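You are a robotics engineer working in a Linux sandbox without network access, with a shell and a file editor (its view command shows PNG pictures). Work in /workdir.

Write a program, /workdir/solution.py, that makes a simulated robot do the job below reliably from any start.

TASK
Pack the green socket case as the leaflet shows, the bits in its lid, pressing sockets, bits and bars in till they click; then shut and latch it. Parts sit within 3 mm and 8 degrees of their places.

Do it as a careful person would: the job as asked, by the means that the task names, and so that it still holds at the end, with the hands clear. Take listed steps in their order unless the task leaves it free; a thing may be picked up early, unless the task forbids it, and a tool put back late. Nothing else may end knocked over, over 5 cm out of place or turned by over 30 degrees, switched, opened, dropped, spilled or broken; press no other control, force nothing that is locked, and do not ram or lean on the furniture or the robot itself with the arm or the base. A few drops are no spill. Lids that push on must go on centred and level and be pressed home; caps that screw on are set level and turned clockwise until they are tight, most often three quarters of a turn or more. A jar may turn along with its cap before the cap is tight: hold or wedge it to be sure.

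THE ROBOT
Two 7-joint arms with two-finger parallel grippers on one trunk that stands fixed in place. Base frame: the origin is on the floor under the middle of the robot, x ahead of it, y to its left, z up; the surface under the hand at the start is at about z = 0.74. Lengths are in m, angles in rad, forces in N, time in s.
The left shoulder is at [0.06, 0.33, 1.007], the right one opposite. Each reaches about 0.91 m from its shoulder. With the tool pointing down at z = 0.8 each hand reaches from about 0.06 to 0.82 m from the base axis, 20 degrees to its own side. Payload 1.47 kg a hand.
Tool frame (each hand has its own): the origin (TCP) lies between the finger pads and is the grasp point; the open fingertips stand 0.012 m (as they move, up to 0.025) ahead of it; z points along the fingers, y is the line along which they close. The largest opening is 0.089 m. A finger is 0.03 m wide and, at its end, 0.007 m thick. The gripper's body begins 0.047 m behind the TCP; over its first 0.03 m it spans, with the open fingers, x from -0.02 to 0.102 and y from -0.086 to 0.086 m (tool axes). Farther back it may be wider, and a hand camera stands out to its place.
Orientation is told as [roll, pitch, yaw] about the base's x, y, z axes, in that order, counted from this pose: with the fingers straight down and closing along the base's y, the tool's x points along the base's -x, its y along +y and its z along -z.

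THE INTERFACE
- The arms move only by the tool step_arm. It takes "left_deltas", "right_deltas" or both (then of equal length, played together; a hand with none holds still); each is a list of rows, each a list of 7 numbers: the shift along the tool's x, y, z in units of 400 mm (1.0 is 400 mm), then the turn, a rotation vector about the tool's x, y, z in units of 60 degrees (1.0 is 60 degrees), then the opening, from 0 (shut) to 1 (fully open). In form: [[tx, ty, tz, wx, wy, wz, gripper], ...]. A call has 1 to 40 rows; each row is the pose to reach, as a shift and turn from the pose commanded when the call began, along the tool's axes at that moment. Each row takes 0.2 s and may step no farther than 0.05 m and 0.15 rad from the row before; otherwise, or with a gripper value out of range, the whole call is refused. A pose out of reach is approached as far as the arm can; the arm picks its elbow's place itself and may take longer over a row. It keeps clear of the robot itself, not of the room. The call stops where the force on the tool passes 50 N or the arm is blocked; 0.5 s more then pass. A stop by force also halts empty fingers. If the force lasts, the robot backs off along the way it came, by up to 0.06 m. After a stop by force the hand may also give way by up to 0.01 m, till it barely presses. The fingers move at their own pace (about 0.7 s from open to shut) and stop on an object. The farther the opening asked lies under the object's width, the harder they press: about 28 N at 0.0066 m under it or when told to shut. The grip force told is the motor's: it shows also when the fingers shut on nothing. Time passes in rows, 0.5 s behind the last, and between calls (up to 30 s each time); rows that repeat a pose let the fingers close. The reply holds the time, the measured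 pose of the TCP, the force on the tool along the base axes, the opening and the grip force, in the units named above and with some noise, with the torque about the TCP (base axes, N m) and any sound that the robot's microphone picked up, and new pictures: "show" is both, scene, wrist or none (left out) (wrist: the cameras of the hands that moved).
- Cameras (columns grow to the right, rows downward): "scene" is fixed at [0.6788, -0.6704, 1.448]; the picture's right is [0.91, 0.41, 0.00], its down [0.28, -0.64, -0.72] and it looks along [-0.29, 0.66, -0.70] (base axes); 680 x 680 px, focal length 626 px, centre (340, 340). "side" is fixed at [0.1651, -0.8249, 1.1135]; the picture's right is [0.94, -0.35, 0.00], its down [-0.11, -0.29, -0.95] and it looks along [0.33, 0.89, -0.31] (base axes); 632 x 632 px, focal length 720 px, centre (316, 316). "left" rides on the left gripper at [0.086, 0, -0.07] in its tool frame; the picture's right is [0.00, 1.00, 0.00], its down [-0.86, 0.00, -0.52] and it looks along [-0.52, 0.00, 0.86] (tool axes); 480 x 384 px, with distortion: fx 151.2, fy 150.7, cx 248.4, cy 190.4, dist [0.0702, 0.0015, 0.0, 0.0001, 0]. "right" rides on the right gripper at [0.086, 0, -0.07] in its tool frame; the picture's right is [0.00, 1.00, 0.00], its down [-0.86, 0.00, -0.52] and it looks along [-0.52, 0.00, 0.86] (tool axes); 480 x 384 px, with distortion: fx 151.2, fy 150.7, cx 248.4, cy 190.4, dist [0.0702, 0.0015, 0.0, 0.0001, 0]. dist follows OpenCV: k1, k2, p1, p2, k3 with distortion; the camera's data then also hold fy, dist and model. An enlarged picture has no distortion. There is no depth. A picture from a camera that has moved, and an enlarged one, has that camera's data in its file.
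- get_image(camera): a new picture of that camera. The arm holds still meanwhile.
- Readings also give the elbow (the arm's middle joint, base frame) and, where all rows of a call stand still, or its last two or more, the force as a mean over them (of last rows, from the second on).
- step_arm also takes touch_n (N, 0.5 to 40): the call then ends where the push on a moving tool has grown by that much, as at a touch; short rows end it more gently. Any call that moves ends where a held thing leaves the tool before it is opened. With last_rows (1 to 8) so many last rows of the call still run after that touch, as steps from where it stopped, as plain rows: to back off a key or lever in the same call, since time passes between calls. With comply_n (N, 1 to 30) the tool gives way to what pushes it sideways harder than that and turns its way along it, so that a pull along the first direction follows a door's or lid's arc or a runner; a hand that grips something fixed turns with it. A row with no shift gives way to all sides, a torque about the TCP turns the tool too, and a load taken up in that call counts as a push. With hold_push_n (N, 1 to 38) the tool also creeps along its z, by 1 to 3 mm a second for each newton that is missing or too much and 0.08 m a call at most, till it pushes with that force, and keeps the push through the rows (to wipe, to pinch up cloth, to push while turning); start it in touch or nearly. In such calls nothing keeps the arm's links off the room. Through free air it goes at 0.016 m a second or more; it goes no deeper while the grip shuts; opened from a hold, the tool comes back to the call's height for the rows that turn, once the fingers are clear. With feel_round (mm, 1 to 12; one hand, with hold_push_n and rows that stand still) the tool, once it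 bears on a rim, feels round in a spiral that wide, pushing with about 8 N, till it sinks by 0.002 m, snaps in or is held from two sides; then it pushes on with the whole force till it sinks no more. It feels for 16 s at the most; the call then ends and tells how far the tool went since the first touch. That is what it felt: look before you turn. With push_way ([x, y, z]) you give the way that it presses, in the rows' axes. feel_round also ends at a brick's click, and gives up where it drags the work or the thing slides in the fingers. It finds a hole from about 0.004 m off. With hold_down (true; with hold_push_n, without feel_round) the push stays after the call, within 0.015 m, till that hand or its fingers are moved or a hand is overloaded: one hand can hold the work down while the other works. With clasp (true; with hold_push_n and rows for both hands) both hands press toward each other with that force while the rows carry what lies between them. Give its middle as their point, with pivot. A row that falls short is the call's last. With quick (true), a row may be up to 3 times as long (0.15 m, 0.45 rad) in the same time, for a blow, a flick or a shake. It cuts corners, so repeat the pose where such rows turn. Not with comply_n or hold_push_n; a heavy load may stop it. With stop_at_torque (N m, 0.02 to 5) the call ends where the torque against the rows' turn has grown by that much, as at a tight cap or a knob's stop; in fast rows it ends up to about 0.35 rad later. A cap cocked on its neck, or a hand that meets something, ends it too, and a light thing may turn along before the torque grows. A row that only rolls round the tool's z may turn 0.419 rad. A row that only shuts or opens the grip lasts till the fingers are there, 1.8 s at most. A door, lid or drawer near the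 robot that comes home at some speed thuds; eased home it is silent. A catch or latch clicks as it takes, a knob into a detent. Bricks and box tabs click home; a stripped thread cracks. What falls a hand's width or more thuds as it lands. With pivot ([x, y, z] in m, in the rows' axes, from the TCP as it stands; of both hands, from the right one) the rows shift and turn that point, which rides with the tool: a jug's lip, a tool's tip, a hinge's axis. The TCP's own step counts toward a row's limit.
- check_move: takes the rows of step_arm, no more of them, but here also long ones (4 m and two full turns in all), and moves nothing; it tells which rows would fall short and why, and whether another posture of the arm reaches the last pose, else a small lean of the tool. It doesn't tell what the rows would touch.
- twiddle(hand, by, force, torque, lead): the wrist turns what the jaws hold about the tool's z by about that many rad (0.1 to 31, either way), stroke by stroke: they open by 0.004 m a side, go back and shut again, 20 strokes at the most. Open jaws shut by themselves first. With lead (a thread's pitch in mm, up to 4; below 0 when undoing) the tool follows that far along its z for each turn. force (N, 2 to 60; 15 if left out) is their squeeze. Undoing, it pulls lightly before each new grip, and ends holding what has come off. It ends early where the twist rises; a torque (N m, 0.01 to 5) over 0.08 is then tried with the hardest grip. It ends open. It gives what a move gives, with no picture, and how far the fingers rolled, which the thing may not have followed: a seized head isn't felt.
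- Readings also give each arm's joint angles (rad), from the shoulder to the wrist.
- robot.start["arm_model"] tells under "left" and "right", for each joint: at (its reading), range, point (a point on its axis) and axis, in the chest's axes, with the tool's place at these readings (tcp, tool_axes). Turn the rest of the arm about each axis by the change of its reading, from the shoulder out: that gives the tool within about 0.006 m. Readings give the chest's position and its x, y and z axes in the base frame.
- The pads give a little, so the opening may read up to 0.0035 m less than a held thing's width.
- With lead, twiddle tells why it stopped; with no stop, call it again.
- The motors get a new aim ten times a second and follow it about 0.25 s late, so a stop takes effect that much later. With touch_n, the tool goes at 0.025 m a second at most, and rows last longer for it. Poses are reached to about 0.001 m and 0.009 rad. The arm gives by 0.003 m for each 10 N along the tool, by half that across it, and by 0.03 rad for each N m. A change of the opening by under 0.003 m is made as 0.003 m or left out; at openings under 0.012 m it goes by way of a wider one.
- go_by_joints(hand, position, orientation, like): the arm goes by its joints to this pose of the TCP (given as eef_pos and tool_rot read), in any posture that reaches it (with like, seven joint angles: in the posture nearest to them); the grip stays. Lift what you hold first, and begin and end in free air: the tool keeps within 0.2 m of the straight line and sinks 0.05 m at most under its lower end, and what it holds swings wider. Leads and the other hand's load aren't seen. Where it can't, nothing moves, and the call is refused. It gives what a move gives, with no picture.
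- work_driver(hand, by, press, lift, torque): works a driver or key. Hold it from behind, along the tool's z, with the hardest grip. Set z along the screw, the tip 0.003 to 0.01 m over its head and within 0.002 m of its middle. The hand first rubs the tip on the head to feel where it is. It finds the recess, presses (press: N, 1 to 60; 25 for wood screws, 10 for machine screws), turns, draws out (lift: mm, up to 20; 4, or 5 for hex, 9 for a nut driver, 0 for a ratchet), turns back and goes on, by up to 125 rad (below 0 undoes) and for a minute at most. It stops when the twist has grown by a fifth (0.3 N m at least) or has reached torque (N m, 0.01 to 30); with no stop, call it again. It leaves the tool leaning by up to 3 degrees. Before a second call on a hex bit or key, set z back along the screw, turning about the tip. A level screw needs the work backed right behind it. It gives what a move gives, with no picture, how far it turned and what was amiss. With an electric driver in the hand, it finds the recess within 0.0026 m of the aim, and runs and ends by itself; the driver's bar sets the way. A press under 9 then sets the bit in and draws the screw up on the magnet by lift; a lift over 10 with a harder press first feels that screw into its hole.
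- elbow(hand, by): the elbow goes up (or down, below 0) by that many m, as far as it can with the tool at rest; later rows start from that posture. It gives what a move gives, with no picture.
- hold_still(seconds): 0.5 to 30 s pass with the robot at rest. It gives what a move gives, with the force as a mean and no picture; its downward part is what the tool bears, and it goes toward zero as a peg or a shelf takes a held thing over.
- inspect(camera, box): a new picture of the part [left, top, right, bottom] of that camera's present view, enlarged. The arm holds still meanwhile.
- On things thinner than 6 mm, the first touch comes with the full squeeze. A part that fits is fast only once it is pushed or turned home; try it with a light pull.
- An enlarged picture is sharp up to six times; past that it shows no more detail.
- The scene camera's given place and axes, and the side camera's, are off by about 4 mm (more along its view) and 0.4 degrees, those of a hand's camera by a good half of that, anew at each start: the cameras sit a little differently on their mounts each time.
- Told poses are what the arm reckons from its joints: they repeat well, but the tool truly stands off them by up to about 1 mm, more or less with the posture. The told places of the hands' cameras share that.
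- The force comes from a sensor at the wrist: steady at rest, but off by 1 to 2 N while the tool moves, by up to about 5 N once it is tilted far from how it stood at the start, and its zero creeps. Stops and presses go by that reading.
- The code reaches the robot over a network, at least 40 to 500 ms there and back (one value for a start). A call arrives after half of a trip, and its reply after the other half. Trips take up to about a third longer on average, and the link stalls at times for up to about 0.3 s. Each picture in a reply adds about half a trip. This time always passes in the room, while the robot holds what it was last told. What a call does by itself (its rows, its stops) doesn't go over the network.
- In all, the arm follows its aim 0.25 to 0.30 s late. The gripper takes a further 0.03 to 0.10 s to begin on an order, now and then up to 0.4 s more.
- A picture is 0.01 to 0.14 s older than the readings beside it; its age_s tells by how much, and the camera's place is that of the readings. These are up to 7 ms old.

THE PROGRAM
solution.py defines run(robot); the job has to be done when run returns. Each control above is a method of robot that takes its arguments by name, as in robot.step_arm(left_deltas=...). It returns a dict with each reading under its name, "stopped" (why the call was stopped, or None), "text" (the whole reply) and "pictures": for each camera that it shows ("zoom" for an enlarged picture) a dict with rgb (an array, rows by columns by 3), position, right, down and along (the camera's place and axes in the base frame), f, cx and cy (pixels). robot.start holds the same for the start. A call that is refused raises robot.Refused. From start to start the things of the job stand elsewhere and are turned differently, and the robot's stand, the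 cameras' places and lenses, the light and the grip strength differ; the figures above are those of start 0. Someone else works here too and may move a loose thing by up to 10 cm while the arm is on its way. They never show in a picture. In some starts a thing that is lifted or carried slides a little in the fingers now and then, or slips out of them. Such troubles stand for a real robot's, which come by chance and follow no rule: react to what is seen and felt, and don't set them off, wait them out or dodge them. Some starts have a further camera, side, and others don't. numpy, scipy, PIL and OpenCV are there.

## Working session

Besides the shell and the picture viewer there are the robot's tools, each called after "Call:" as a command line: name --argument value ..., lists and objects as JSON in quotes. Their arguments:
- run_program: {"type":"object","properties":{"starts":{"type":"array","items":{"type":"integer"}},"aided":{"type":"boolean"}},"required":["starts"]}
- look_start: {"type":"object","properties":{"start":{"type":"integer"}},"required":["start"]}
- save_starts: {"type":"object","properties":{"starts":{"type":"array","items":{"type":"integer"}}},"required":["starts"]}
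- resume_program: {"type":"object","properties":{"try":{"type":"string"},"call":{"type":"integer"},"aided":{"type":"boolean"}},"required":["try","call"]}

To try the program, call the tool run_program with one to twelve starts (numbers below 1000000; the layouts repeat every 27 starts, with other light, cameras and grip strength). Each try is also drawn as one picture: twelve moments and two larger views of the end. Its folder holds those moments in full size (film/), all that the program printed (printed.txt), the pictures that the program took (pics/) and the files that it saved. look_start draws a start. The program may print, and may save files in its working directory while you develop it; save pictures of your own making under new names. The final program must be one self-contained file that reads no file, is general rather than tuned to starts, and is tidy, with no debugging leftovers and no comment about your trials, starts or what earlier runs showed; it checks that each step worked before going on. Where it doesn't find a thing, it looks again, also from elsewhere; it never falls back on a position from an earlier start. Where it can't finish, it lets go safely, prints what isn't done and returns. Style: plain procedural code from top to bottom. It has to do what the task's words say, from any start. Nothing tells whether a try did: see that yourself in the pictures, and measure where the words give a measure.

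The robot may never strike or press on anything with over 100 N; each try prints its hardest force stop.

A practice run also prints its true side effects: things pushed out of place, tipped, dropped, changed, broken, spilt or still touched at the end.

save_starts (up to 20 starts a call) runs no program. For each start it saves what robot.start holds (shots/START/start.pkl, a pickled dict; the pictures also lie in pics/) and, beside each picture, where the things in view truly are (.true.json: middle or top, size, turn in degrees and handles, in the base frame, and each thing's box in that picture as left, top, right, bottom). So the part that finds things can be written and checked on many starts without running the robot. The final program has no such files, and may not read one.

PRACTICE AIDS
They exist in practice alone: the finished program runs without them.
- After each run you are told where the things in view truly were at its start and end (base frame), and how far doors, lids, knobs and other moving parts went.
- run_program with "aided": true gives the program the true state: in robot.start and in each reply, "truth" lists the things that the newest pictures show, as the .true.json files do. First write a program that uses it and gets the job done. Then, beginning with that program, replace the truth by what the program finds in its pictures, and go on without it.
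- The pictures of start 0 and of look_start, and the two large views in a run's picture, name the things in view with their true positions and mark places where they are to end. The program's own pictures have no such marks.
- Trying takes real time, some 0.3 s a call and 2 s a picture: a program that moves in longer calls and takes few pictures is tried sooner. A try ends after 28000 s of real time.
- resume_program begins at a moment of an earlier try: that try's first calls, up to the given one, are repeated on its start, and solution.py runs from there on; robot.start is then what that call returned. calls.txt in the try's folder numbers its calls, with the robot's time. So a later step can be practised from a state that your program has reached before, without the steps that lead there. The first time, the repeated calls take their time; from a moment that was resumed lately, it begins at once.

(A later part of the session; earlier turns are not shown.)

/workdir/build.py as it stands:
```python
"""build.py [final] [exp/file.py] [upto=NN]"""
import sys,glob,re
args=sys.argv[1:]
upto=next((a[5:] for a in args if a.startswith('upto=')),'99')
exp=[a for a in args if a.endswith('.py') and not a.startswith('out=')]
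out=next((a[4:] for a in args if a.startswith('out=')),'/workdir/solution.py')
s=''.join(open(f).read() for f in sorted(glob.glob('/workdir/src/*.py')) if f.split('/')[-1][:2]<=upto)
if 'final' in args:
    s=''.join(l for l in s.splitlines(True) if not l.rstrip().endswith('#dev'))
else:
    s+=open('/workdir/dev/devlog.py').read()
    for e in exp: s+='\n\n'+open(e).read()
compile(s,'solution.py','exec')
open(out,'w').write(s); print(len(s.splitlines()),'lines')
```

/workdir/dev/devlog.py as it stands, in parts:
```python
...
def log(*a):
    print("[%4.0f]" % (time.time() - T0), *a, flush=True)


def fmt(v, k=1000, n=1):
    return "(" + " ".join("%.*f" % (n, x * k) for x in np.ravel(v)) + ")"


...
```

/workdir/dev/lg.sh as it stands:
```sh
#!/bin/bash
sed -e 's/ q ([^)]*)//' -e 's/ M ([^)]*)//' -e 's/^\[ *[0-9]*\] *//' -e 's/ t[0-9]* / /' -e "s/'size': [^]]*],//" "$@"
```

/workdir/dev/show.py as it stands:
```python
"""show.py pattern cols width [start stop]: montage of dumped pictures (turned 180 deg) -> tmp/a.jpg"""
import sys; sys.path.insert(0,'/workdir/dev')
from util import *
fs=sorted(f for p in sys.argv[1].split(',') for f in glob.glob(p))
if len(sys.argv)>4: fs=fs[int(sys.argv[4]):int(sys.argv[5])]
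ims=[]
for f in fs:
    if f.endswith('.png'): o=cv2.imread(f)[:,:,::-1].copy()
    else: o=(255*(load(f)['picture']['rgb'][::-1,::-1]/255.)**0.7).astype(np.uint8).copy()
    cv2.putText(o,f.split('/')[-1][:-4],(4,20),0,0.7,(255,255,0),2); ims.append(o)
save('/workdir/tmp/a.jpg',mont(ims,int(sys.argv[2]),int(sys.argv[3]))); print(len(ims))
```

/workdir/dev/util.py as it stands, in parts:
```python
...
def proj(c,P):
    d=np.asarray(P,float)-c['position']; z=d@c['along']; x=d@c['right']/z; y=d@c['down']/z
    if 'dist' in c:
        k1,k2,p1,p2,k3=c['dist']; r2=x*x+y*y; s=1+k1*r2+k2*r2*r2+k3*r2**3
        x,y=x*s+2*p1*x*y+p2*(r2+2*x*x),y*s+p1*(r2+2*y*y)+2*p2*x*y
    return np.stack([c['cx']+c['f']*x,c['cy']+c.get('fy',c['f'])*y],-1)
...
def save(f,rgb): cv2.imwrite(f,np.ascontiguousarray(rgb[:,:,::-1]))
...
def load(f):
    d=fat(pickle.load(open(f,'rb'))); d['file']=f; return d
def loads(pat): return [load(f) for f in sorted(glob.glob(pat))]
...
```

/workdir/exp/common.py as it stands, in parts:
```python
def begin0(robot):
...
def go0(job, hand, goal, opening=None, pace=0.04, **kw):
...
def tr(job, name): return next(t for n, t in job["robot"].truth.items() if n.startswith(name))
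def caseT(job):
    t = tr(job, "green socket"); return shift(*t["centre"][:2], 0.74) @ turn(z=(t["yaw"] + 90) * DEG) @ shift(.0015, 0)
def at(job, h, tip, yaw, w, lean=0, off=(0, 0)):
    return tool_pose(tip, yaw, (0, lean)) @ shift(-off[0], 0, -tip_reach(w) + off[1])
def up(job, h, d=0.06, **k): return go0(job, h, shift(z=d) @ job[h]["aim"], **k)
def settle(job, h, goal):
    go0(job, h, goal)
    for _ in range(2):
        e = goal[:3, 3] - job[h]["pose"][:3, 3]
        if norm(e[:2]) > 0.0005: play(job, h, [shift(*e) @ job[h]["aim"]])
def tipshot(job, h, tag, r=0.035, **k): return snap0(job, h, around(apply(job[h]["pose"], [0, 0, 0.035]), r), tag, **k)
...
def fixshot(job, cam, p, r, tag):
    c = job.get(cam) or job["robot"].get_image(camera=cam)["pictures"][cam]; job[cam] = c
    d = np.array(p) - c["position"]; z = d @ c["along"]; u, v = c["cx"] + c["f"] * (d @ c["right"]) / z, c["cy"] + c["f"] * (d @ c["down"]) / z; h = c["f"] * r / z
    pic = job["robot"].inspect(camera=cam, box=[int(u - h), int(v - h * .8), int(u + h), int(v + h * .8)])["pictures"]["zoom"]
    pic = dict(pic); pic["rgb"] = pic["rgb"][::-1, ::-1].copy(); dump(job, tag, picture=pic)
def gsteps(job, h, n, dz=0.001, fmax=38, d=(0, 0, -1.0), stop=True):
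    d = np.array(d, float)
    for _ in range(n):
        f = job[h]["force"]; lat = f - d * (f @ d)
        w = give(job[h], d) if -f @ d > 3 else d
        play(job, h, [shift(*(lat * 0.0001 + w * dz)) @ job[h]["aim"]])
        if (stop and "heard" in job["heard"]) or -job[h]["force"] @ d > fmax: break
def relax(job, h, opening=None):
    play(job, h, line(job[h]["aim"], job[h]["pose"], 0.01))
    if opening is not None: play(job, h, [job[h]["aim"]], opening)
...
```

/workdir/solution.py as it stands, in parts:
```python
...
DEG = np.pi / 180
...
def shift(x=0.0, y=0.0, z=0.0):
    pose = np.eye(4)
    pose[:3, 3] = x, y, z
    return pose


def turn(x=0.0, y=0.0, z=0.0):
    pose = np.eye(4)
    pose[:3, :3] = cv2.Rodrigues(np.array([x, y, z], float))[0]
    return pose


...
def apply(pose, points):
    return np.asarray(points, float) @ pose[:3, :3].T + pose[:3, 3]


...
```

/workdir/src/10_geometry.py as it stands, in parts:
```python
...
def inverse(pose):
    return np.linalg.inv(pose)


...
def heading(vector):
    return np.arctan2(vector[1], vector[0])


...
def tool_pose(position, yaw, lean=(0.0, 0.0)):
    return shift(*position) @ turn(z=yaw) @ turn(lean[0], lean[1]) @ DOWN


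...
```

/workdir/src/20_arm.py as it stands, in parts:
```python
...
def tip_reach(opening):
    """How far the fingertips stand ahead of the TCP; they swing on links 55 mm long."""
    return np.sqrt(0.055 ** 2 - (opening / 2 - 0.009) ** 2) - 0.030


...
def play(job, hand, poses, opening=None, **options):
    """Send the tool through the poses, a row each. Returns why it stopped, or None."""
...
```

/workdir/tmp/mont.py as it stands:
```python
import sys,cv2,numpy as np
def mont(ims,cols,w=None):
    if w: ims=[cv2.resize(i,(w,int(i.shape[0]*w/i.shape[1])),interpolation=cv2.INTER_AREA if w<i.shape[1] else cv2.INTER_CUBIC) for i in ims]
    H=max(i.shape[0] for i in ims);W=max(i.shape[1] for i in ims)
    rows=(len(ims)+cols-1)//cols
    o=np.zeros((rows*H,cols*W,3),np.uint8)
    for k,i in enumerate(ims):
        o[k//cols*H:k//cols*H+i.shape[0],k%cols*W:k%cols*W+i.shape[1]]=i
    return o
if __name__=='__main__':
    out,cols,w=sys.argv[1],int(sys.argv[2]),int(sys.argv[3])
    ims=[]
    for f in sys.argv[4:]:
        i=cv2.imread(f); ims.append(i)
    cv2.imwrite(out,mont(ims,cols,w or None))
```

View /workdir/tmp/a.jpg

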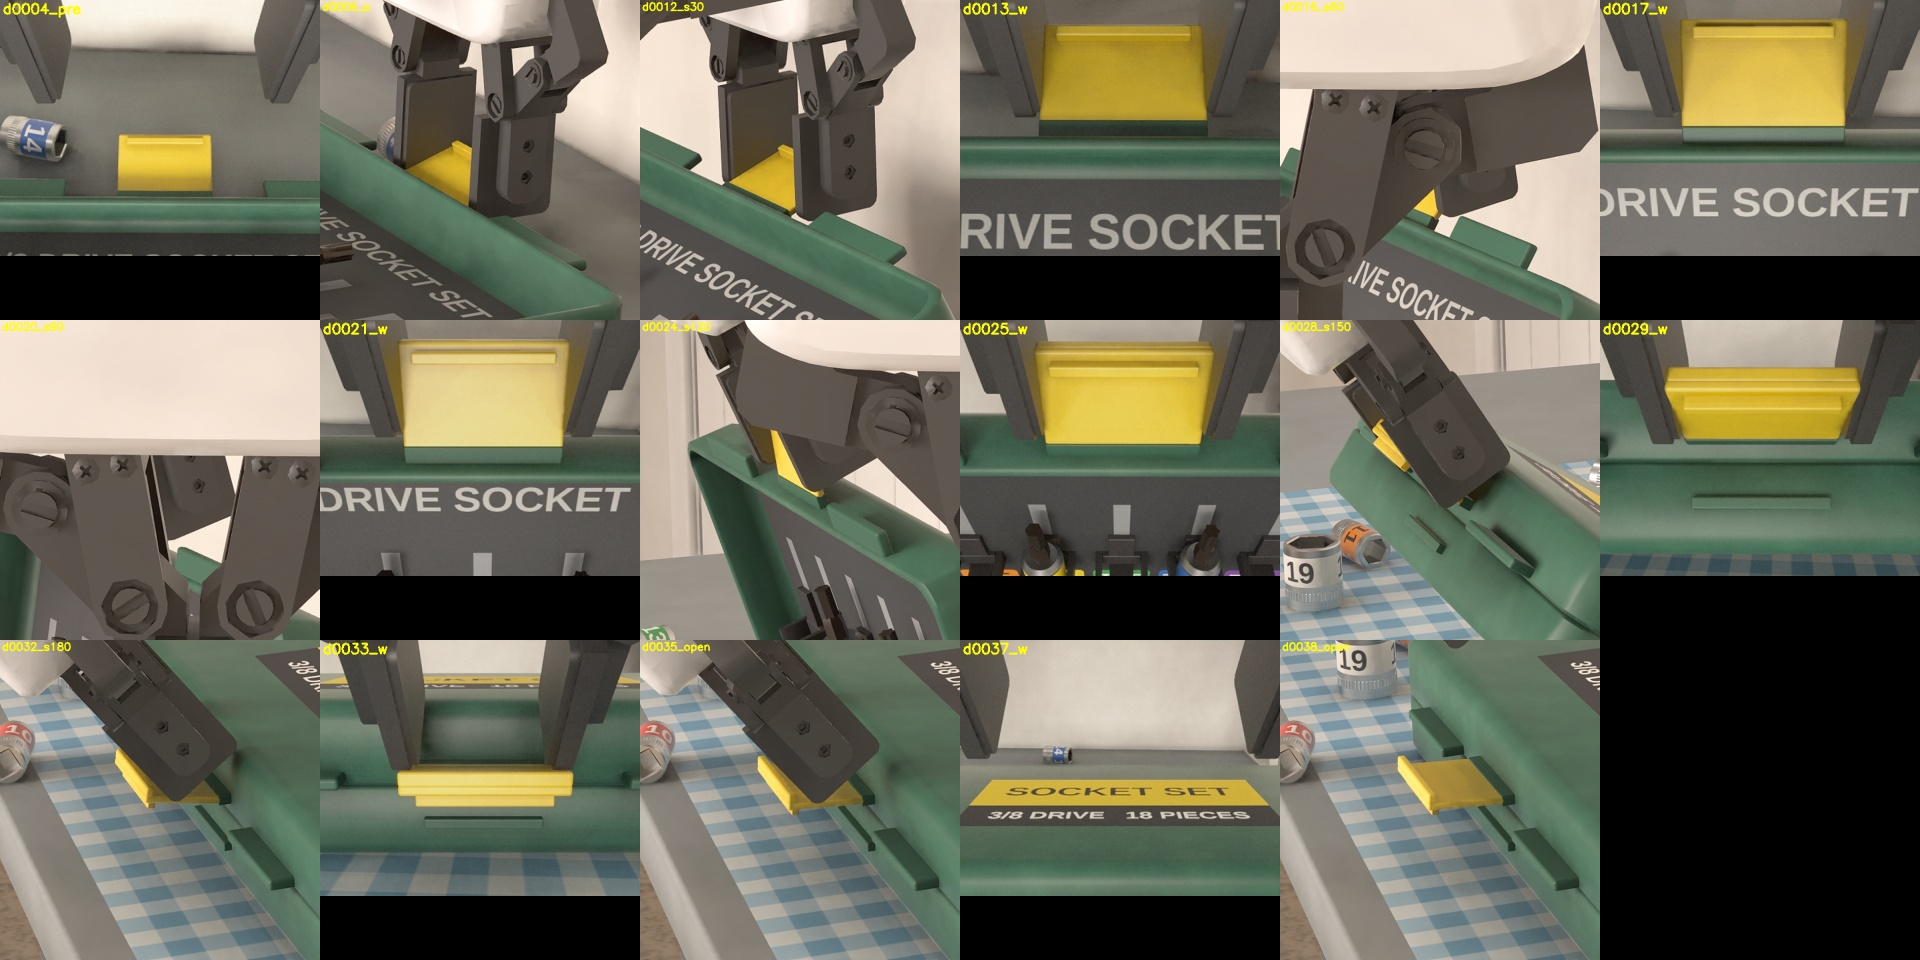

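```bash
cd /workdir && R=runs/010_start0; sed -e 's/ q ([^)]*)//' $R/printed.txt | head -12 | cut -c1-170; ls $R/film; python3 - <<'E'
import sys; sys.path.insert(0,'/workdir/dev')
from util import *
for d in loads('/workdir/runs/010_start0/*_w.pkl'):
    print(d['file'][-12:],[t for t in d['truth'] if 'case' in t['name'] or 'yellow' in t['name']])
E
```

```text
[   3]    #2 t182 r n14 (329.1 -448.8 1001.2) (-115 0 0) err (-0.9 1.2 1.2) F (0.2 0.1 -0.2) w 0.0/0.0 g20 M (-0.01 -0.01 0.00)  
[   6]    #3 t186 l n19 (703.2 50.8 840.2) (2 -0 -0) err (1.9 1.9 -1.0) F (0.2 0.4 0.2) w 66.1/66.0 g0 M (-0.07 0.02 0.00)  
[   7]    #5 t187 l n2 (702.6 50.3 780.5) (2 -0 0) err (1.3 1.4 -0.7) F (-0.3 0.3 0.5) w 66.1/66.0 g0 M (-0.04 -0.06 0.00)  
[   7]    #6 t188 l n1 (701.1 49.1 780.9) (2 0 0) err (1.0 1.6 -1.0) F (-0.2 0.4 -0.1) w 66.1/66.0 g0 M (-0.05 -0.02 -0.01)  
[  10]    #7 t190 l n1 (701.0 49.1 781.0) (2 0 0) err (0.9 1.6 -0.9) F (-0.3 0.3 0.1) w 44.1/0.0 g28 M (0.09 -0.02 -0.01)  
[  14]    #10 t192 l n4 (696.4 50.4 825.4) (3 -0 -3) err (1.7 1.8 -1.1) F (0.0 -1.3 -1.8) w 44.1/0.0 g28 M (-0.19 -0.02 -0.07)  
[  17]    #11 t193 l n4 (678.5 49.8 867.6) (2 0 -6) err (2.0 1.8 -1.0) F (1.6 -1.6 -0.8) w 44.1/0.0 g28 M (0.41 -0.01 0.37)  
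[  22]    #14 t195 l n4 (649.5 48.4 903.8) (2 0 -9) err (1.5 1.4 -1.0) F (-0.1 0.4 -5.4) w 44.1/0.0 g28 M (0.00 -0.42 0.01)  
[  25]    #15 t197 l n4 (612.6 47.4 931.6) (2 0 -12) err (1.6 1.7 -0.8) F (0.6 -0.2 -5.2) w 44.1/0.0 g27 M (0.15 -0.37 0.00)  
[  30]    #18 t198 l n4 (570.0 45.3 949.2) (2 0 -14) err (1.9 1.1 -0.6) F (0.2 -0.2 -5.2) w 44.1/0.0 g28 M (-0.19 -0.28 0.06)  
[  33]    #19 t200 l n4 (523.6 43.4 954.3) (2 0 -17) err (1.4 0.8 -1.2) F (-0.1 -0.1 -5.4) w 44.1/0.0 g28 M (-0.08 -0.08 0.09)  
[  37]    #22 t202 l n4 (479.0 41.7 955.7) (2 -0 -21) err (2.8 0.7 6.4) F (1.7 1.6 4.2) w 44.1/0.0 g28 M (0.35 -0.34 0.10)  
00_177s.png
01_177s.png
02_178s.png
03_178s.png
04_187s.png
05_187s.png
06_199s.png
07_199s.png
08_210s.png
09_210s.png
10_214s.png
11_214s.png
/d0013_w.pkl [{'name': 'green socket case', 'centre': [0.446, 0.04, 0.754], 'size': [0.272, 0.153, 0.027], 'yaw': -88.0, 'tilt': 0, 'foot_top_z': [0.74, 0.767]}, {'name': 'yellow bit socket', 'centre': [0.596, 0.081, 0.8], 'size': [0.017, 0.05, 0.017], 'yaw': 92.0, 'tilt': 32, 'foot_top_z': [0.779, 0.82]}]
/d0017_w.pkl [{'name': 'green socket case', 'centre': [0.442, 0.04, 0.754], 'size': [0.272, 0.153, 0.027], 'yaw': -88.0, 'tilt': 1, 'foot_top_z': [0.74, 0.769]}, {'name': 'yellow bit socket', 'centre': [0.565, 0.08, 0.833], 'size': [0.017, 0.05, 0.017], 'yaw': 92.0, 'tilt': 62, 'foot_top_z': [0.807, 0.859]}]
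/d0021_w.pkl [{'name': 'green socket case', 'centre': [0.409, 0.039, 0.755], 'size': [0.272, 0.153, 0.027], 'yaw': -88.0, 'tilt': 1, 'foot_top_z': [0.74, 0.769]}, {'name': 'yellow bit socket', 'centre': [0.508, 0.078, 0.845], 'size': [0.017, 0.05, 0.017], 'yaw': 92.0, 'tilt': 82, 'foot_top_z': [0.819, 0.871]}]
/d0025_w.pkl [{'name': 'green socket case', 'centre': [0.403, 0.038, 0.753], 'size': [0.272, 0.153, 0.027], 'yaw': -88.0, 'tilt': 0, 'foot_top_z': [0.74, 0.767]}, {'name': 'yellow bit socket', 'centre': [0.465, 0.076, 0.844], 'size': [0.017, 0.05, 0.017], 'yaw': 92.0, 'tilt': 109, 'foot_top_z': [0.818, 0.871]}]
/d0029_w.pkl [{'name': 'green socket case', 'centre': [0.426, 0.037, 0.794], 'size': [0.272, 0.153, 0.027], 'yaw': -87.0, 'tilt': 34, 'foot_top_z': [0.74, 0.847]}, {'name': 'yellow bit socket', 'centre': [0.438, 0.073, 0.813], 'size': [0.017, 0.05, 0.017], 'yaw': 94.0, 'tilt': 146, 'foot_top_z': [0.791, 0.834]}]
/d0033_w.pkl [{'name': 'green socket case', 'centre': [0.441, 0.037, 0.753], 'size': [0.272, 0.153, 0.027], 'yaw': -87.0, 'tilt': 0, 'foot_top_z': [0.74, 0.767]}, {'name': 'yellow bit socket', 'centre': [0.441, 0.072, 0.777], 'size': [0.017, 0.05, 0.017], 'yaw': 93.0, 'tilt': 180, 'foot_top_z': [0.768, 0.786]}]
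/d0037_w.pkl [{'name': 'green socket case', 'centre': [0.441, 0.037, 0.753], 'size': [0.272, 0.153, 0.027], 'yaw': -87.0, 'tilt': 0, 'foot_top_z': [0.74, 0.767]}, {'name': 'yellow bit socket', 'centre': [0.441, 0.072, 0.777], 'size': [0.017, 0.05, 0.017], 'yaw': 93.0, 'tilt': 180, 'foot_top_z': [0.768, 0.786]}]
```

View /workdir/runs/010_start0/film.png

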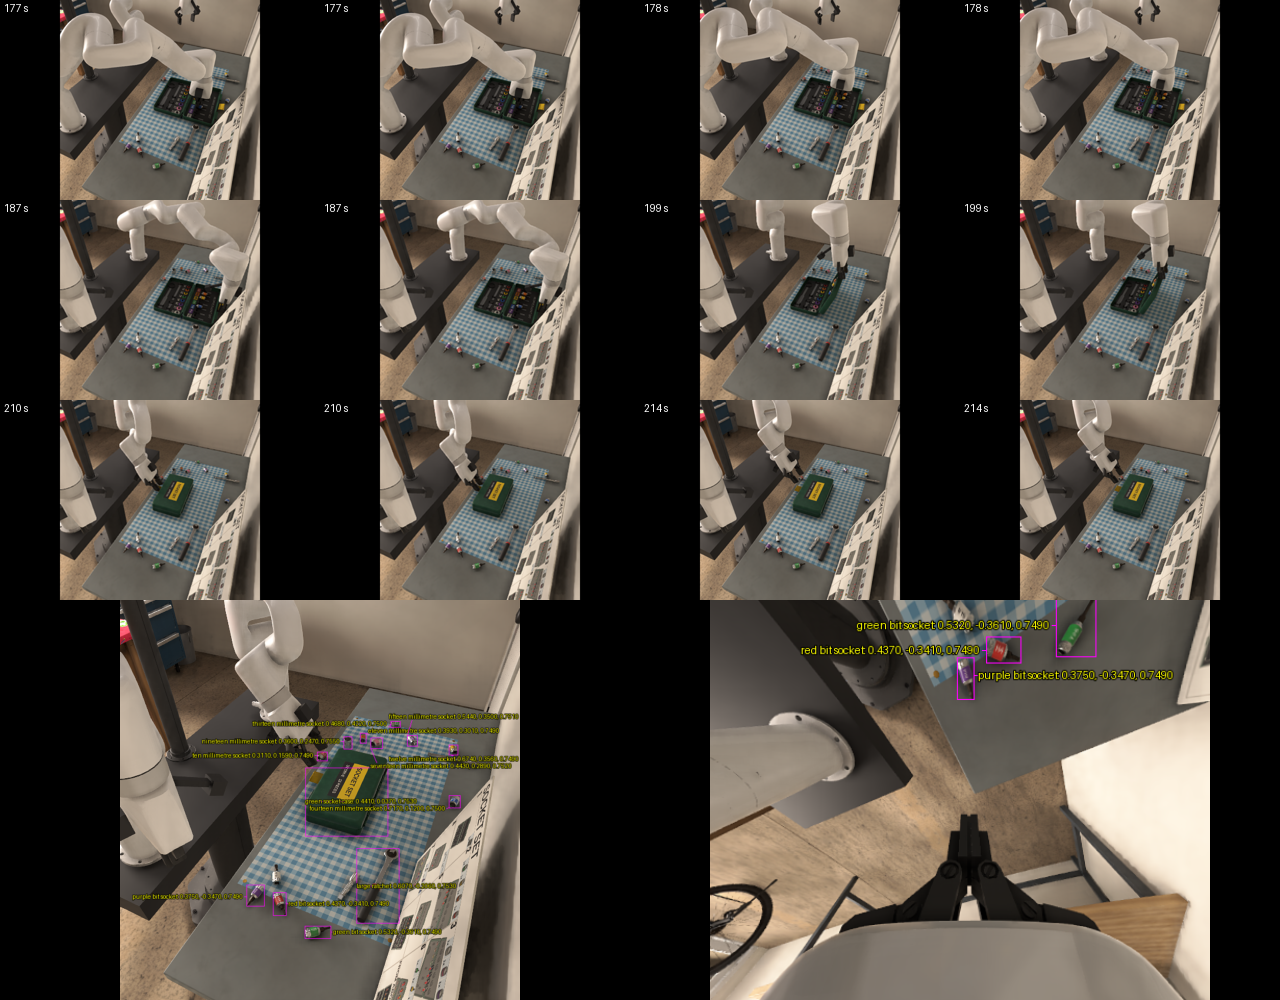

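```bash
cd /workdir && cat > tmp/fl.py <<'E'
import sys; sys.path.insert(0,'/workdir/dev'); sys.path.insert(0,'/workdir')
from util import *
from solution import shift,turn,apply,DEG
ims=[]
for f,angs,lid in [(a.split(':')[0],eval(a.split(':')[1]),float(a.split(':')[2])) for a in sys.argv[2:]]:
    d=load(glob.glob(f)[0]); c=d['picture']
    im=c['rgb'] if 'pose' in d else c['rgb'][::-1,::-1]
    x,y,yaw=eval(sys.argv[1]); C=shift(x,y,.74)@turn(z=(yaw+90)*DEG)@shift(.0015)
    L=C@shift(.078,0,.027)@turn(y=-lid*DEG)@shift(-.078,0,-.027)
    im=cv2.resize(np.ascontiguousarray(im),None,fx=2,fy=2,interpolation=cv2.INTER_CUBIC)
    for a in angs:
        P=apply(L@shift(.235,0,.021)@turn(y=-a*DEG),np.array([[0,-23,0],[27.5,-23,0],[27.5,23,0],[0,23,0]])/1000)
        cv2.polylines(im,[np.round(proj(c,P)*2).astype(np.int32)],True,(255,0,0),1)
    for s in(1,-1): cv2.polylines(im,[np.round(proj(c,apply(L,np.array([[231,45*s,27],[238,45*s,27],[238,95*s,27],[231,95*s,27]])/1000))*2).astype(np.int32)],True,(0,255,255),1)
    ims.append(im)
save('/workdir/tmp/a.jpg',mont(ims,2,900))
E
timeout 60 python3 tmp/fl.py 0.441,0.037,-87 'runs/010_start0/d0038*:(0,19):180' 'runs/010_start0/d0033*:(0,19):180'
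```

```text
(no output)
```

View /workdir/tmp/a.jpg

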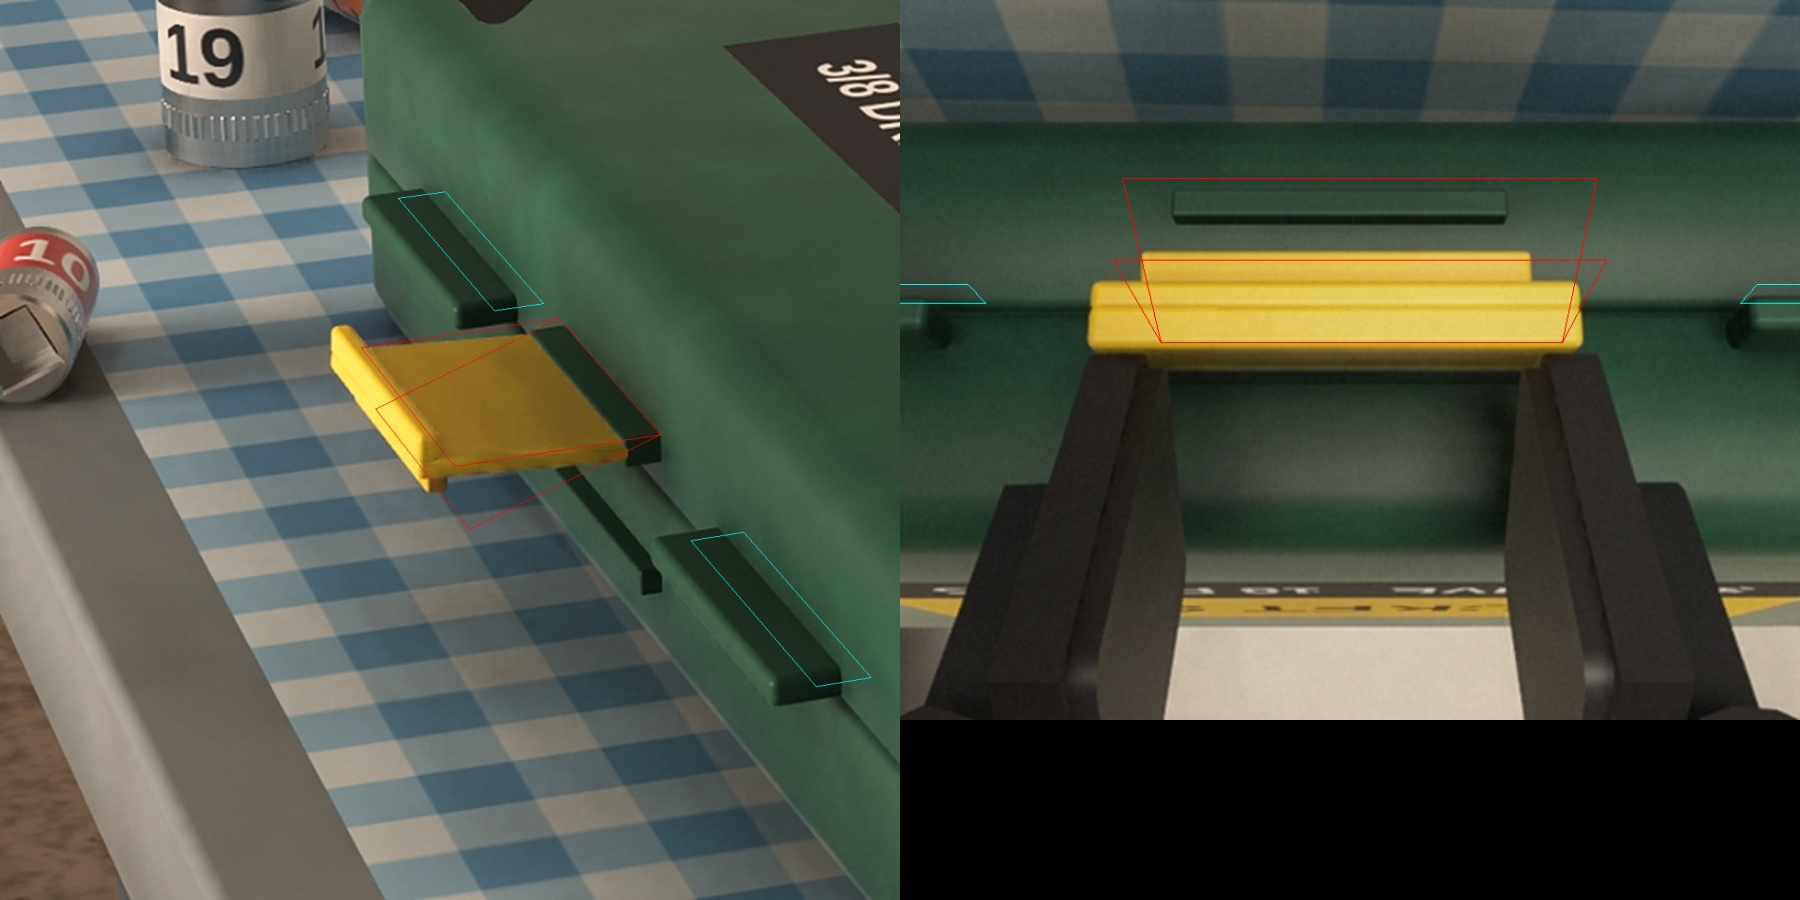

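```bash
cd /workdir && tail -3 runs/010_start0/calls.txt; cat > exp/latch1.py <<'E'
def run(robot):
    job = begin0(robot); robot = job["robot"]
    robot.get_image(camera="scene"); C = caseT(job); yaw = heading(C[:, 0])
    h = "left"
    def pose(a):
        p = apply(C @ shift(-0.079, 0, 0.0315) @ turn(y=-a * DEG), [-0.020, 0, 0.0055])
        return tool_pose(p, yaw, (0, -8 * DEG)) @ shift(0.012, 0, -tip_reach(0) + 0.004)
    go0(job, h, shift(z=0.05) @ pose(0), 0.0)
    B = at(job, "right", apply(C, [0.082 + 0.016, 0, 0.01]), yaw + np.pi, 0.06)
    go0(job, "right", shift(0.01, 0, 0.08) @ B, 0.06); go0(job, "right", shift(0.01) @ B, pace=0.015); go0(job, "right", shift(-0.005) @ B, pace=0.001, touch_n=1.5); log("stop at", fmt(apply(inverse(C), job["right"]["pose"][:3, 3])))
    settle(job, h, pose(-25))
    for a in range(-15, 86, 10):
        play(job, h, [pose(a - 5), pose(a), pose(a)])
        if a in (25, 55, 75): fixshot(job, "side", apply(C, [-.085, 0, .025]), 0.04, "s%d" % a)
    fixshot(job, "side", apply(C, [-.085, 0, .025]), 0.04, "s85")
    gsteps(job, h, 22, 0.001, 35, d=C[:3, 0], stop=False); fixshot(job, "side", apply(C, [-.085, 0, .025]), 0.04, "end")
    relax(job, h); go0(job, h, shift(-0.015) @ job[h]["aim"]); up(job, h); tipshot(job, h, "w", 0.05); fixshot(job, "side", apply(C, [-.085, 0, .025]), 0.04, "end")
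    log(tr(job, "green socket"))
E
python3 build.py exp/common.py exp/latch1.py
```

```text
218 213.5 s step_arm
219 213.6 s inspect
220 213.8 s inspect
351 lines
```

Call:
resume_program --try "010_start0" --call 218 --aided true

```text
start 0: the program ran to its end; ended at 266 s after 51 calls; force stops 1, the hardest at 93 N; side effects: set lid is still touched; picture: runs/011_start0/film.png
truly, at the start (base frame, m): green socket case middle [0.447, 0.04, 0.753], turned -88.0 degrees; large ratchet middle [0.607, -0.206, 0.753], turned -93.0 degrees; ten millimetre socket middle [0.329, 0.154, 0.748], turned 67.0 degrees; eleven millimetre socket middle [0.393, 0.301, 0.749], turned -73.0 degrees; twelve millimetre socket middle [0.674, 0.356, 0.749], turned 118.0 degrees; thirteen millimetre socket middle [0.468, 0.422, 0.75], turned 18.0 degrees; fourteen millimetre socket middle [0.717, 0.12, 0.75], turned -100.0 degrees; fifteen millimetre socket middle [0.544, 0.35, 0.751], turned -51.0 degrees; seventeen millimetre socket middle [0.443, 0.289, 0.752], turned -118.0 degrees; nineteen millimetre socket middle [0.36, 0.247, 0.755], turned 79.0 degrees; red bit socket middle [0.437, -0.341, 0.749], turned 49.0 degrees; orange bit socket middle [0.481, -0.194, 0.749], turned -36.0 degrees; yellow bit socket middle [0.348, -0.167, 0.749], turned 112.0 degrees; green bit socket middle [0.532, -0.361, 0.749], turned 130.0 degrees; blue bit socket middle [0.458, -0.256, 0.749], turned 56.0 degrees; purple bit socket middle [0.375, -0.347, 0.749], turned -4.0 degrees
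truly, at the end (base frame, m): green socket case middle [0.442, 0.037, 0.753], turned -87.0 degrees; large ratchet middle [0.607, -0.206, 0.753], turned -93.0 degrees; ten millimetre socket middle [0.311, 0.159, 0.749], turned 162.0 degrees; eleven millimetre socket middle [0.393, 0.301, 0.749], turned -73.0 degrees; twelve millimetre socket middle [0.674, 0.356, 0.749], turned 118.0 degrees; thirteen millimetre socket middle [0.468, 0.422, 0.75], turned 18.0 degrees; fourteen millimetre socket middle [0.717, 0.12, 0.75], turned -100.0 degrees; fifteen millimetre socket middle [0.544, 0.35, 0.751], turned -51.0 degrees; seventeen millimetre socket middle [0.443, 0.289, 0.752], turned -118.0 degrees; nineteen millimetre socket middle [0.36, 0.247, 0.755], turned 79.0 degrees; red bit socket middle [0.437, -0.341, 0.749], turned 49.0 degrees; green bit socket middle [0.532, -0.361, 0.749], turned 130.0 degrees; purple bit socket middle [0.375, -0.347, 0.749], turned -4.0 degrees; white bit socket middle [0.39, -0.276, 0.749], turned -149.0 degrees; long extension bar middle [0.681, 0.31, 0.747], turned -177.0 degrees; short extension bar middle [0.551, -0.241, 0.747], turned -101.0 degrees
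2.51 -0.33 0.41 -2.00) M (-0.11 0.30 -0.05)  stops so far: 1, the hardest at 93 N
[  93]    #38 t256 l n1 (347.2 33.0 773.8) (2 1 -7) err (-9.5 1.0 -5.3) F (-13.7 -1.6 -2.9) w 0.0/0.0 g23 q (0.63 0.17 0.18 2.51 -0.32 0.41 -2.00) M (-0.11 0.31 -0.04)  stops so far: 1, the hardest at 93 N
[  94]    #39 t257 l n1 (348.4 32.7 773.9) (2 1 -7) err (-9.3 0.8 -5.4) F (-14.0 -1.6 -4.4) w 0.0/0.0 g22 q (0.62 0.17 0.18 2.51 -0.32 0.42 -2.01) M (-0.09 0.36 -0.04)  stops so far: 1, the hardest at 93 N
[  96]    #40 t258 l n1 (349.3 33.1 774.0) (2 1 -7) err (-9.4 1.2 -5.4) F (-14.7 -1.5 -4.2) w 0.0/0.0 g22 q (0.62 0.17 0.18 2.50 -0.32 0.42 -2.01) M (-0.08 0.40 -0.02)  stops so far: 1, the hardest at 93 N
[  97]    #41 t259 l n1 (349.6 33.2 774.0) (2 1 -7) err (-10.1 1.4 -5.5) F (-15.2 -1.7 -4.0) w 0.0/0.0 g22 q (0.62 0.17 0.18 2.50 -0.32 0.42 -2.01) M (-0.10 0.40 -0.03)  stops so far: 1, the hardest at 93 N
[  98]    #42 t260 l n1 (349.8 33.2 774.0) (2 1 -7) err (-10.9 1.5 -5.6) F (-15.6 -1.5 -3.7) w 0.0/0.0 g22 q (0.62 0.17 0.18 2.50 -0.32 0.42 -2.01) M (-0.11 0.41 -0.02)  stops so far: 1, the hardest at 93 N
[  99]    #43 t260 l n1 (350.6 32.9 773.8) (2 1 -7) err (-11.1 1.2 -5.9) F (-16.8 -0.8 -3.3) w 0.0/0.0 g22 q (0.62 0.18 0.18 2.50 -0.32 0.42 -2.02) M (-0.10 0.40 -0.02)  stops so far: 1, the hardest at 93 N
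[ 100]    #44 t261 l n1 (351.0 32.9 773.7) (2 1 -7) err (-11.7 1.2 -6.2) F (-17.7 -0.4 -2.6) w 0.0/0.0 g22 q (0.62 0.18 0.18 2.50 -0.31 0.42 -2.02) M (-0.10 0.43 -0.01)  stops so far: 1, the hardest at 93 N
[ 101]    #45 t262 l n1 (352.5 33.1 773.9) (2 1 -6) err (-11.2 1.3 -6.2) F (-17.4 -1.4 -4.9) w 0.0/0.0 g22 q (0.62 0.18 0.18 2.49 -0.31 0.42 -2.02) M (-0.06 0.45 -0.02)  stops so far: 1, the hardest at 93 N
[ 103]    #47 t263 l n2 (349.6 32.8 774.0) (2 1 -6) err (-2.9 -0.3 0.1) F (-7.2 -0.3 3.0) w 0.0/0.0 g22 q (0.61 0.18 0.19 2.50 -0.30 0.43 -2.04) M (-0.07 0.06 -0.01)  stops so far: 1, the hardest at 93 N
[ 104]    #48 t264 l n1 (337.6 33.9 774.2) (2 1 -6) err (0.1 0.8 0.3) F (0.0 0.6 0.1) w 0.0/0.0 g21 q (0.63 0.15 0.20 2.53 -0.31 0.41 -2.00) M (-0.06 -0.03 -0.01)  stops so far: 1, the hardest at 93 N
[ 105]    #49 t265 l n2 (337.3 34.1 834.7) (2 1 -6) err (-0.2 1.0 0.8) F (-0.3 0.6 -0.1) w 0.0/0.0 g20 q (0.61 -0.02 0.24 2.51 -0.16 0.60 -2.12) M (-0.08 -0.06 -0.02)  stops so far: 1, the hardest at 93 N
[ 107] {'name': 'green socket case', 'centre': [0.442, 0.037, 0.753], 'size': [0.272, 0.153, 0.027], 'yaw': -87.0, 'tilt': 0, 'foot_top_z': [0.74, 0.767]}
```

```bash
cd /workdir && R=runs/011_start0; dev/lg.sh $R/printed.txt | sed -e 's/ w [0-9./]* g[0-9]*//' -e 's/stops so far: 1, the hardest at 93 N//' | head -26; timeout 60 python3 dev/show.py "$R/d*.pkl" 4 400
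```

```text
#2 l n5 (329.1 31.5 844.9) (3 0 -8) err (0.1 0.4 -0.5) F (0.0 0.4 -0.2)  
#3 r n14 (550.2 41.9 851.1) (-177 -0 0) err (-0.2 -0.3 0.3) F (0.2 0.0 -0.1)  
#4 r n6 (549.6 41.8 770.7) (-177 -0 -0) err (-0.8 -0.4 -0.1) F (0.2 0.0 -0.3)  
#5 r n16 (534.3 42.2 770.1) (-177 -0 0) err (-1.1 -0.0 -0.7) F (0.9 -0.3 -0.1) {'touch_n': 1.5} 
stop at (91.9 0.3 30.1)
#6 l n2 (333.8 31.8 803.8) (3 0 -8) err (0.7 0.5 0.5) F (-0.1 0.4 -0.2)  
#7 l n1 (332.8 31.4 802.9) (3 0 -8) err (0.3 0.5 0.0) F (0.0 0.3 0.0)  
#8 l n3 (331.3 31.9 800.7) (3 0 -8) err (0.2 0.7 0.3) F (0.0 0.3 -0.1)  
#9 l n3 (330.3 31.5 797.1) (3 0 -8) err (0.8 0.3 -0.0) F (-0.2 0.2 0.0)  
#10 l n3 (328.6 32.0 794.1) (3 0 -8) err (0.1 0.9 0.5) F (-0.1 0.5 -0.2)  
#11 l n3 (328.8 31.7 790.1) (3 0 -8) err (0.6 0.6 0.1) F (0.1 0.4 0.1)  
#12 l n3 (328.5 31.6 786.9) (3 0 -8) err (-0.0 0.5 0.5) F (0.1 0.4 0.2)  
#15 l n3 (329.8 32.0 783.2) (3 0 -8) err (0.4 0.8 0.3) F (-0.2 0.4 0.0)  
#16 l n3 (331.4 31.3 779.8) (3 0 -8) err (0.5 0.1 0.2) F (-0.1 0.5 0.1)  
#17 l n3 (333.4 32.2 776.6) (3 0 -8) err (0.4 0.9 -0.1) F (0.1 0.4 0.3)  
#19 l n3 (335.7 31.9 774.9) (3 0 -8) err (0.2 0.4 0.8) F (0.5 0.3 1.0)  
#20 l n3 (338.4 32.2 773.4) (3 0 -8) err (-0.0 0.6 1.4) F (-1.7 1.1 3.9)  
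#22 l n3 (339.2 32.2 773.0) (3 0 -8) err (-2.5 0.4 2.6) F (-7.2 1.9 9.8)  
#24 l n1 (340.0 32.3 773.6) (3 0 -8) err (-2.7 0.3 1.7) F (-6.9 0.5 6.4)  
#25 l n1 (340.1 32.3 773.7) (3 0 -8) err (-3.6 0.2 0.6) F (-7.1 -0.4 3.9)  
#26 l n1 (340.6 32.4 773.7) (3 0 -8) err (-4.1 0.3 -0.3) F (-8.1 -0.1 2.4)  
#27 l n1 (340.7 32.4 773.7) (3 0 -8) err (-5.0 0.2 -1.0) F (-9.0 0.1 2.9)  
#28 l n1 (341.8 32.4 773.8) (3 0 -8) err (-4.9 0.2 -1.8) F (-8.4 -0.8 0.5)  
#29 l n1 (342.1 32.5 773.8) (2 0 -7) err (-5.6 0.3 -2.3) F (-9.6 -1.2 0.6)  
#30 l n1 (343.1 32.6 774.0) (2 1 -7) err (-5.6 0.5 -2.7) F (-10.1 -0.5 -0.5)  
#31 l n1 (343.8 32.7 774.0) (2 1 -7) err (-5.9 0.5 -3.1) F (-10.6 -0.7 -0.7)  
7
```

View /workdir/tmp/a.jpg

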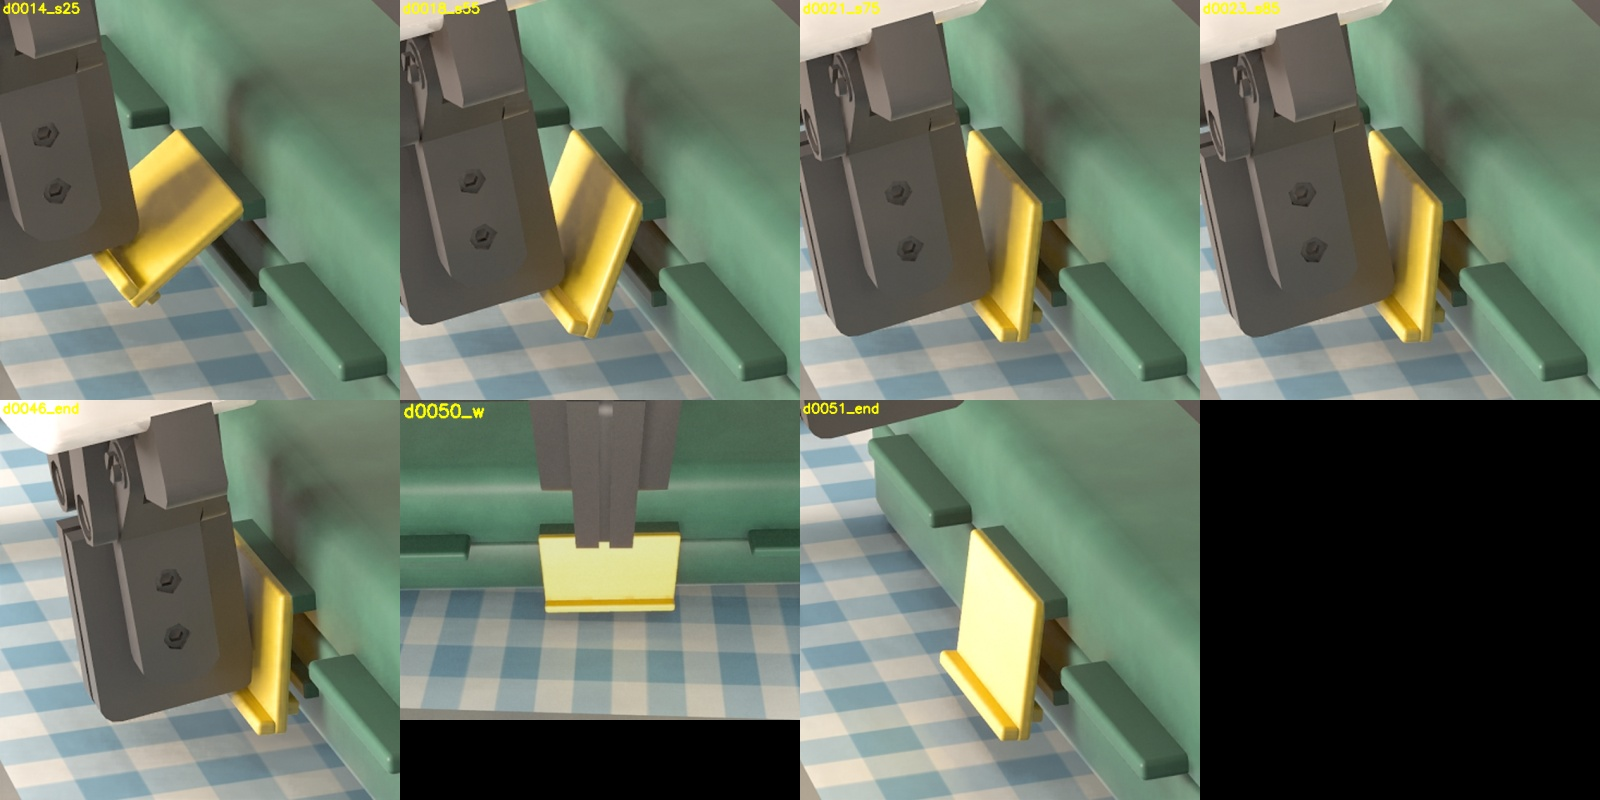

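```bash
cd /workdir && R=runs/011_start0; grep -c heard $R/printed.txt; dev/lg.sh $R/printed.txt | sed -e 's/ w [0-9./]* g[0-9]*//' -e 's/stops so far: 1, the hardest at 93 N//' | sed -n 27,33p; timeout 60 python3 tmp/fl.py 0.442,0.037,-87 'runs/011_start0/d0051*:(75,90):180' 'runs/011_start0/d0050*:(75,90):180'; ls $R; ls runs/003_start0/pics runs/004_start0/pics | head -70 | tr '\n' ' '
```

```text
0
#32 l n1 (344.3 32.7 774.0) (2 1 -7) err (-6.4 0.5 -3.6) F (-10.4 -1.1 -2.6)  
#33 l n1 (344.8 32.8 773.8) (2 1 -7) err (-6.9 0.7 -4.0) F (-10.9 -1.3 -2.4)  
#34 l n1 (345.5 32.4 774.1) (2 1 -7) err (-7.2 0.3 -4.0) F (-12.0 -0.5 -1.5)  
#35 l n1 (346.0 32.9 774.1) (2 1 -7) err (-7.7 0.8 -4.4) F (-11.7 -0.8 -3.2)  
#36 l n1 (346.3 32.9 774.1) (2 1 -7) err (-8.4 0.8 -4.6) F (-12.3 -1.0 -3.2)  
#37 l n1 (346.9 32.9 773.8) (2 1 -7) err (-8.8 0.8 -5.1) F (-13.0 -1.5 -3.2)  
#38 l n1 (347.2 33.0 773.8) (2 1 -7) err (-9.5 1.0 -5.3) F (-13.7 -1.6 -2.9)  
calls.txt
d0014_s25.pkl
d0018_s55.pkl
d0021_s75.pkl
d0023_s85.pkl
d0046_end.pkl
d0050_w.pkl
d0051_end.pkl
film
film.png
pics
printed.txt
solution.py
runs/003_start0/pics: 000_left.json 000_left.png 000_right.json 000_right.png 000_scene.json 000_scene.png 000_side.json 000_side.png 002_right.json 002_right.png 004_zoom.json 004_zoom.png 005_zoom.json 005_zoom.png 006_right.json 006_right.png 007_zoom.json 007_zoom.png 008_zoom.json 008_zoom.png 009_zoom.json 009_zoom.png 010_zoom.json 010_zoom.png 011_zoom.json 011_zoom.png 012_zoom.json 012_zoom.png  runs/004_start0/pics: 000_left.json 000_left.png 000_right.json 000_right.png 000_scene.json 000_scene.png 000_side.json 000_side.png 002_right.json 002_right.png 003_zoom.json 003_zoom.png 004_zoom.json 004_zoom.png 006_zoom.json 006_zoom.png 007_zoom.json 007_zoom.png 008_zoom.json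 008_zoom.png 009_zoom.json 009_zoom.png 010_zoom.json 010_zoom.png 011_zoom.json 011_zoom.png 012_zoom.json 012_zoom.png 013_right.json 013_right.png 014_zoom.json 014_zoom.png 015_zoom.json 015_zoom.png 016_zoom.json 016_zoom.png 017_zoom.json 017_zoom.png 018_zoom.json 
```

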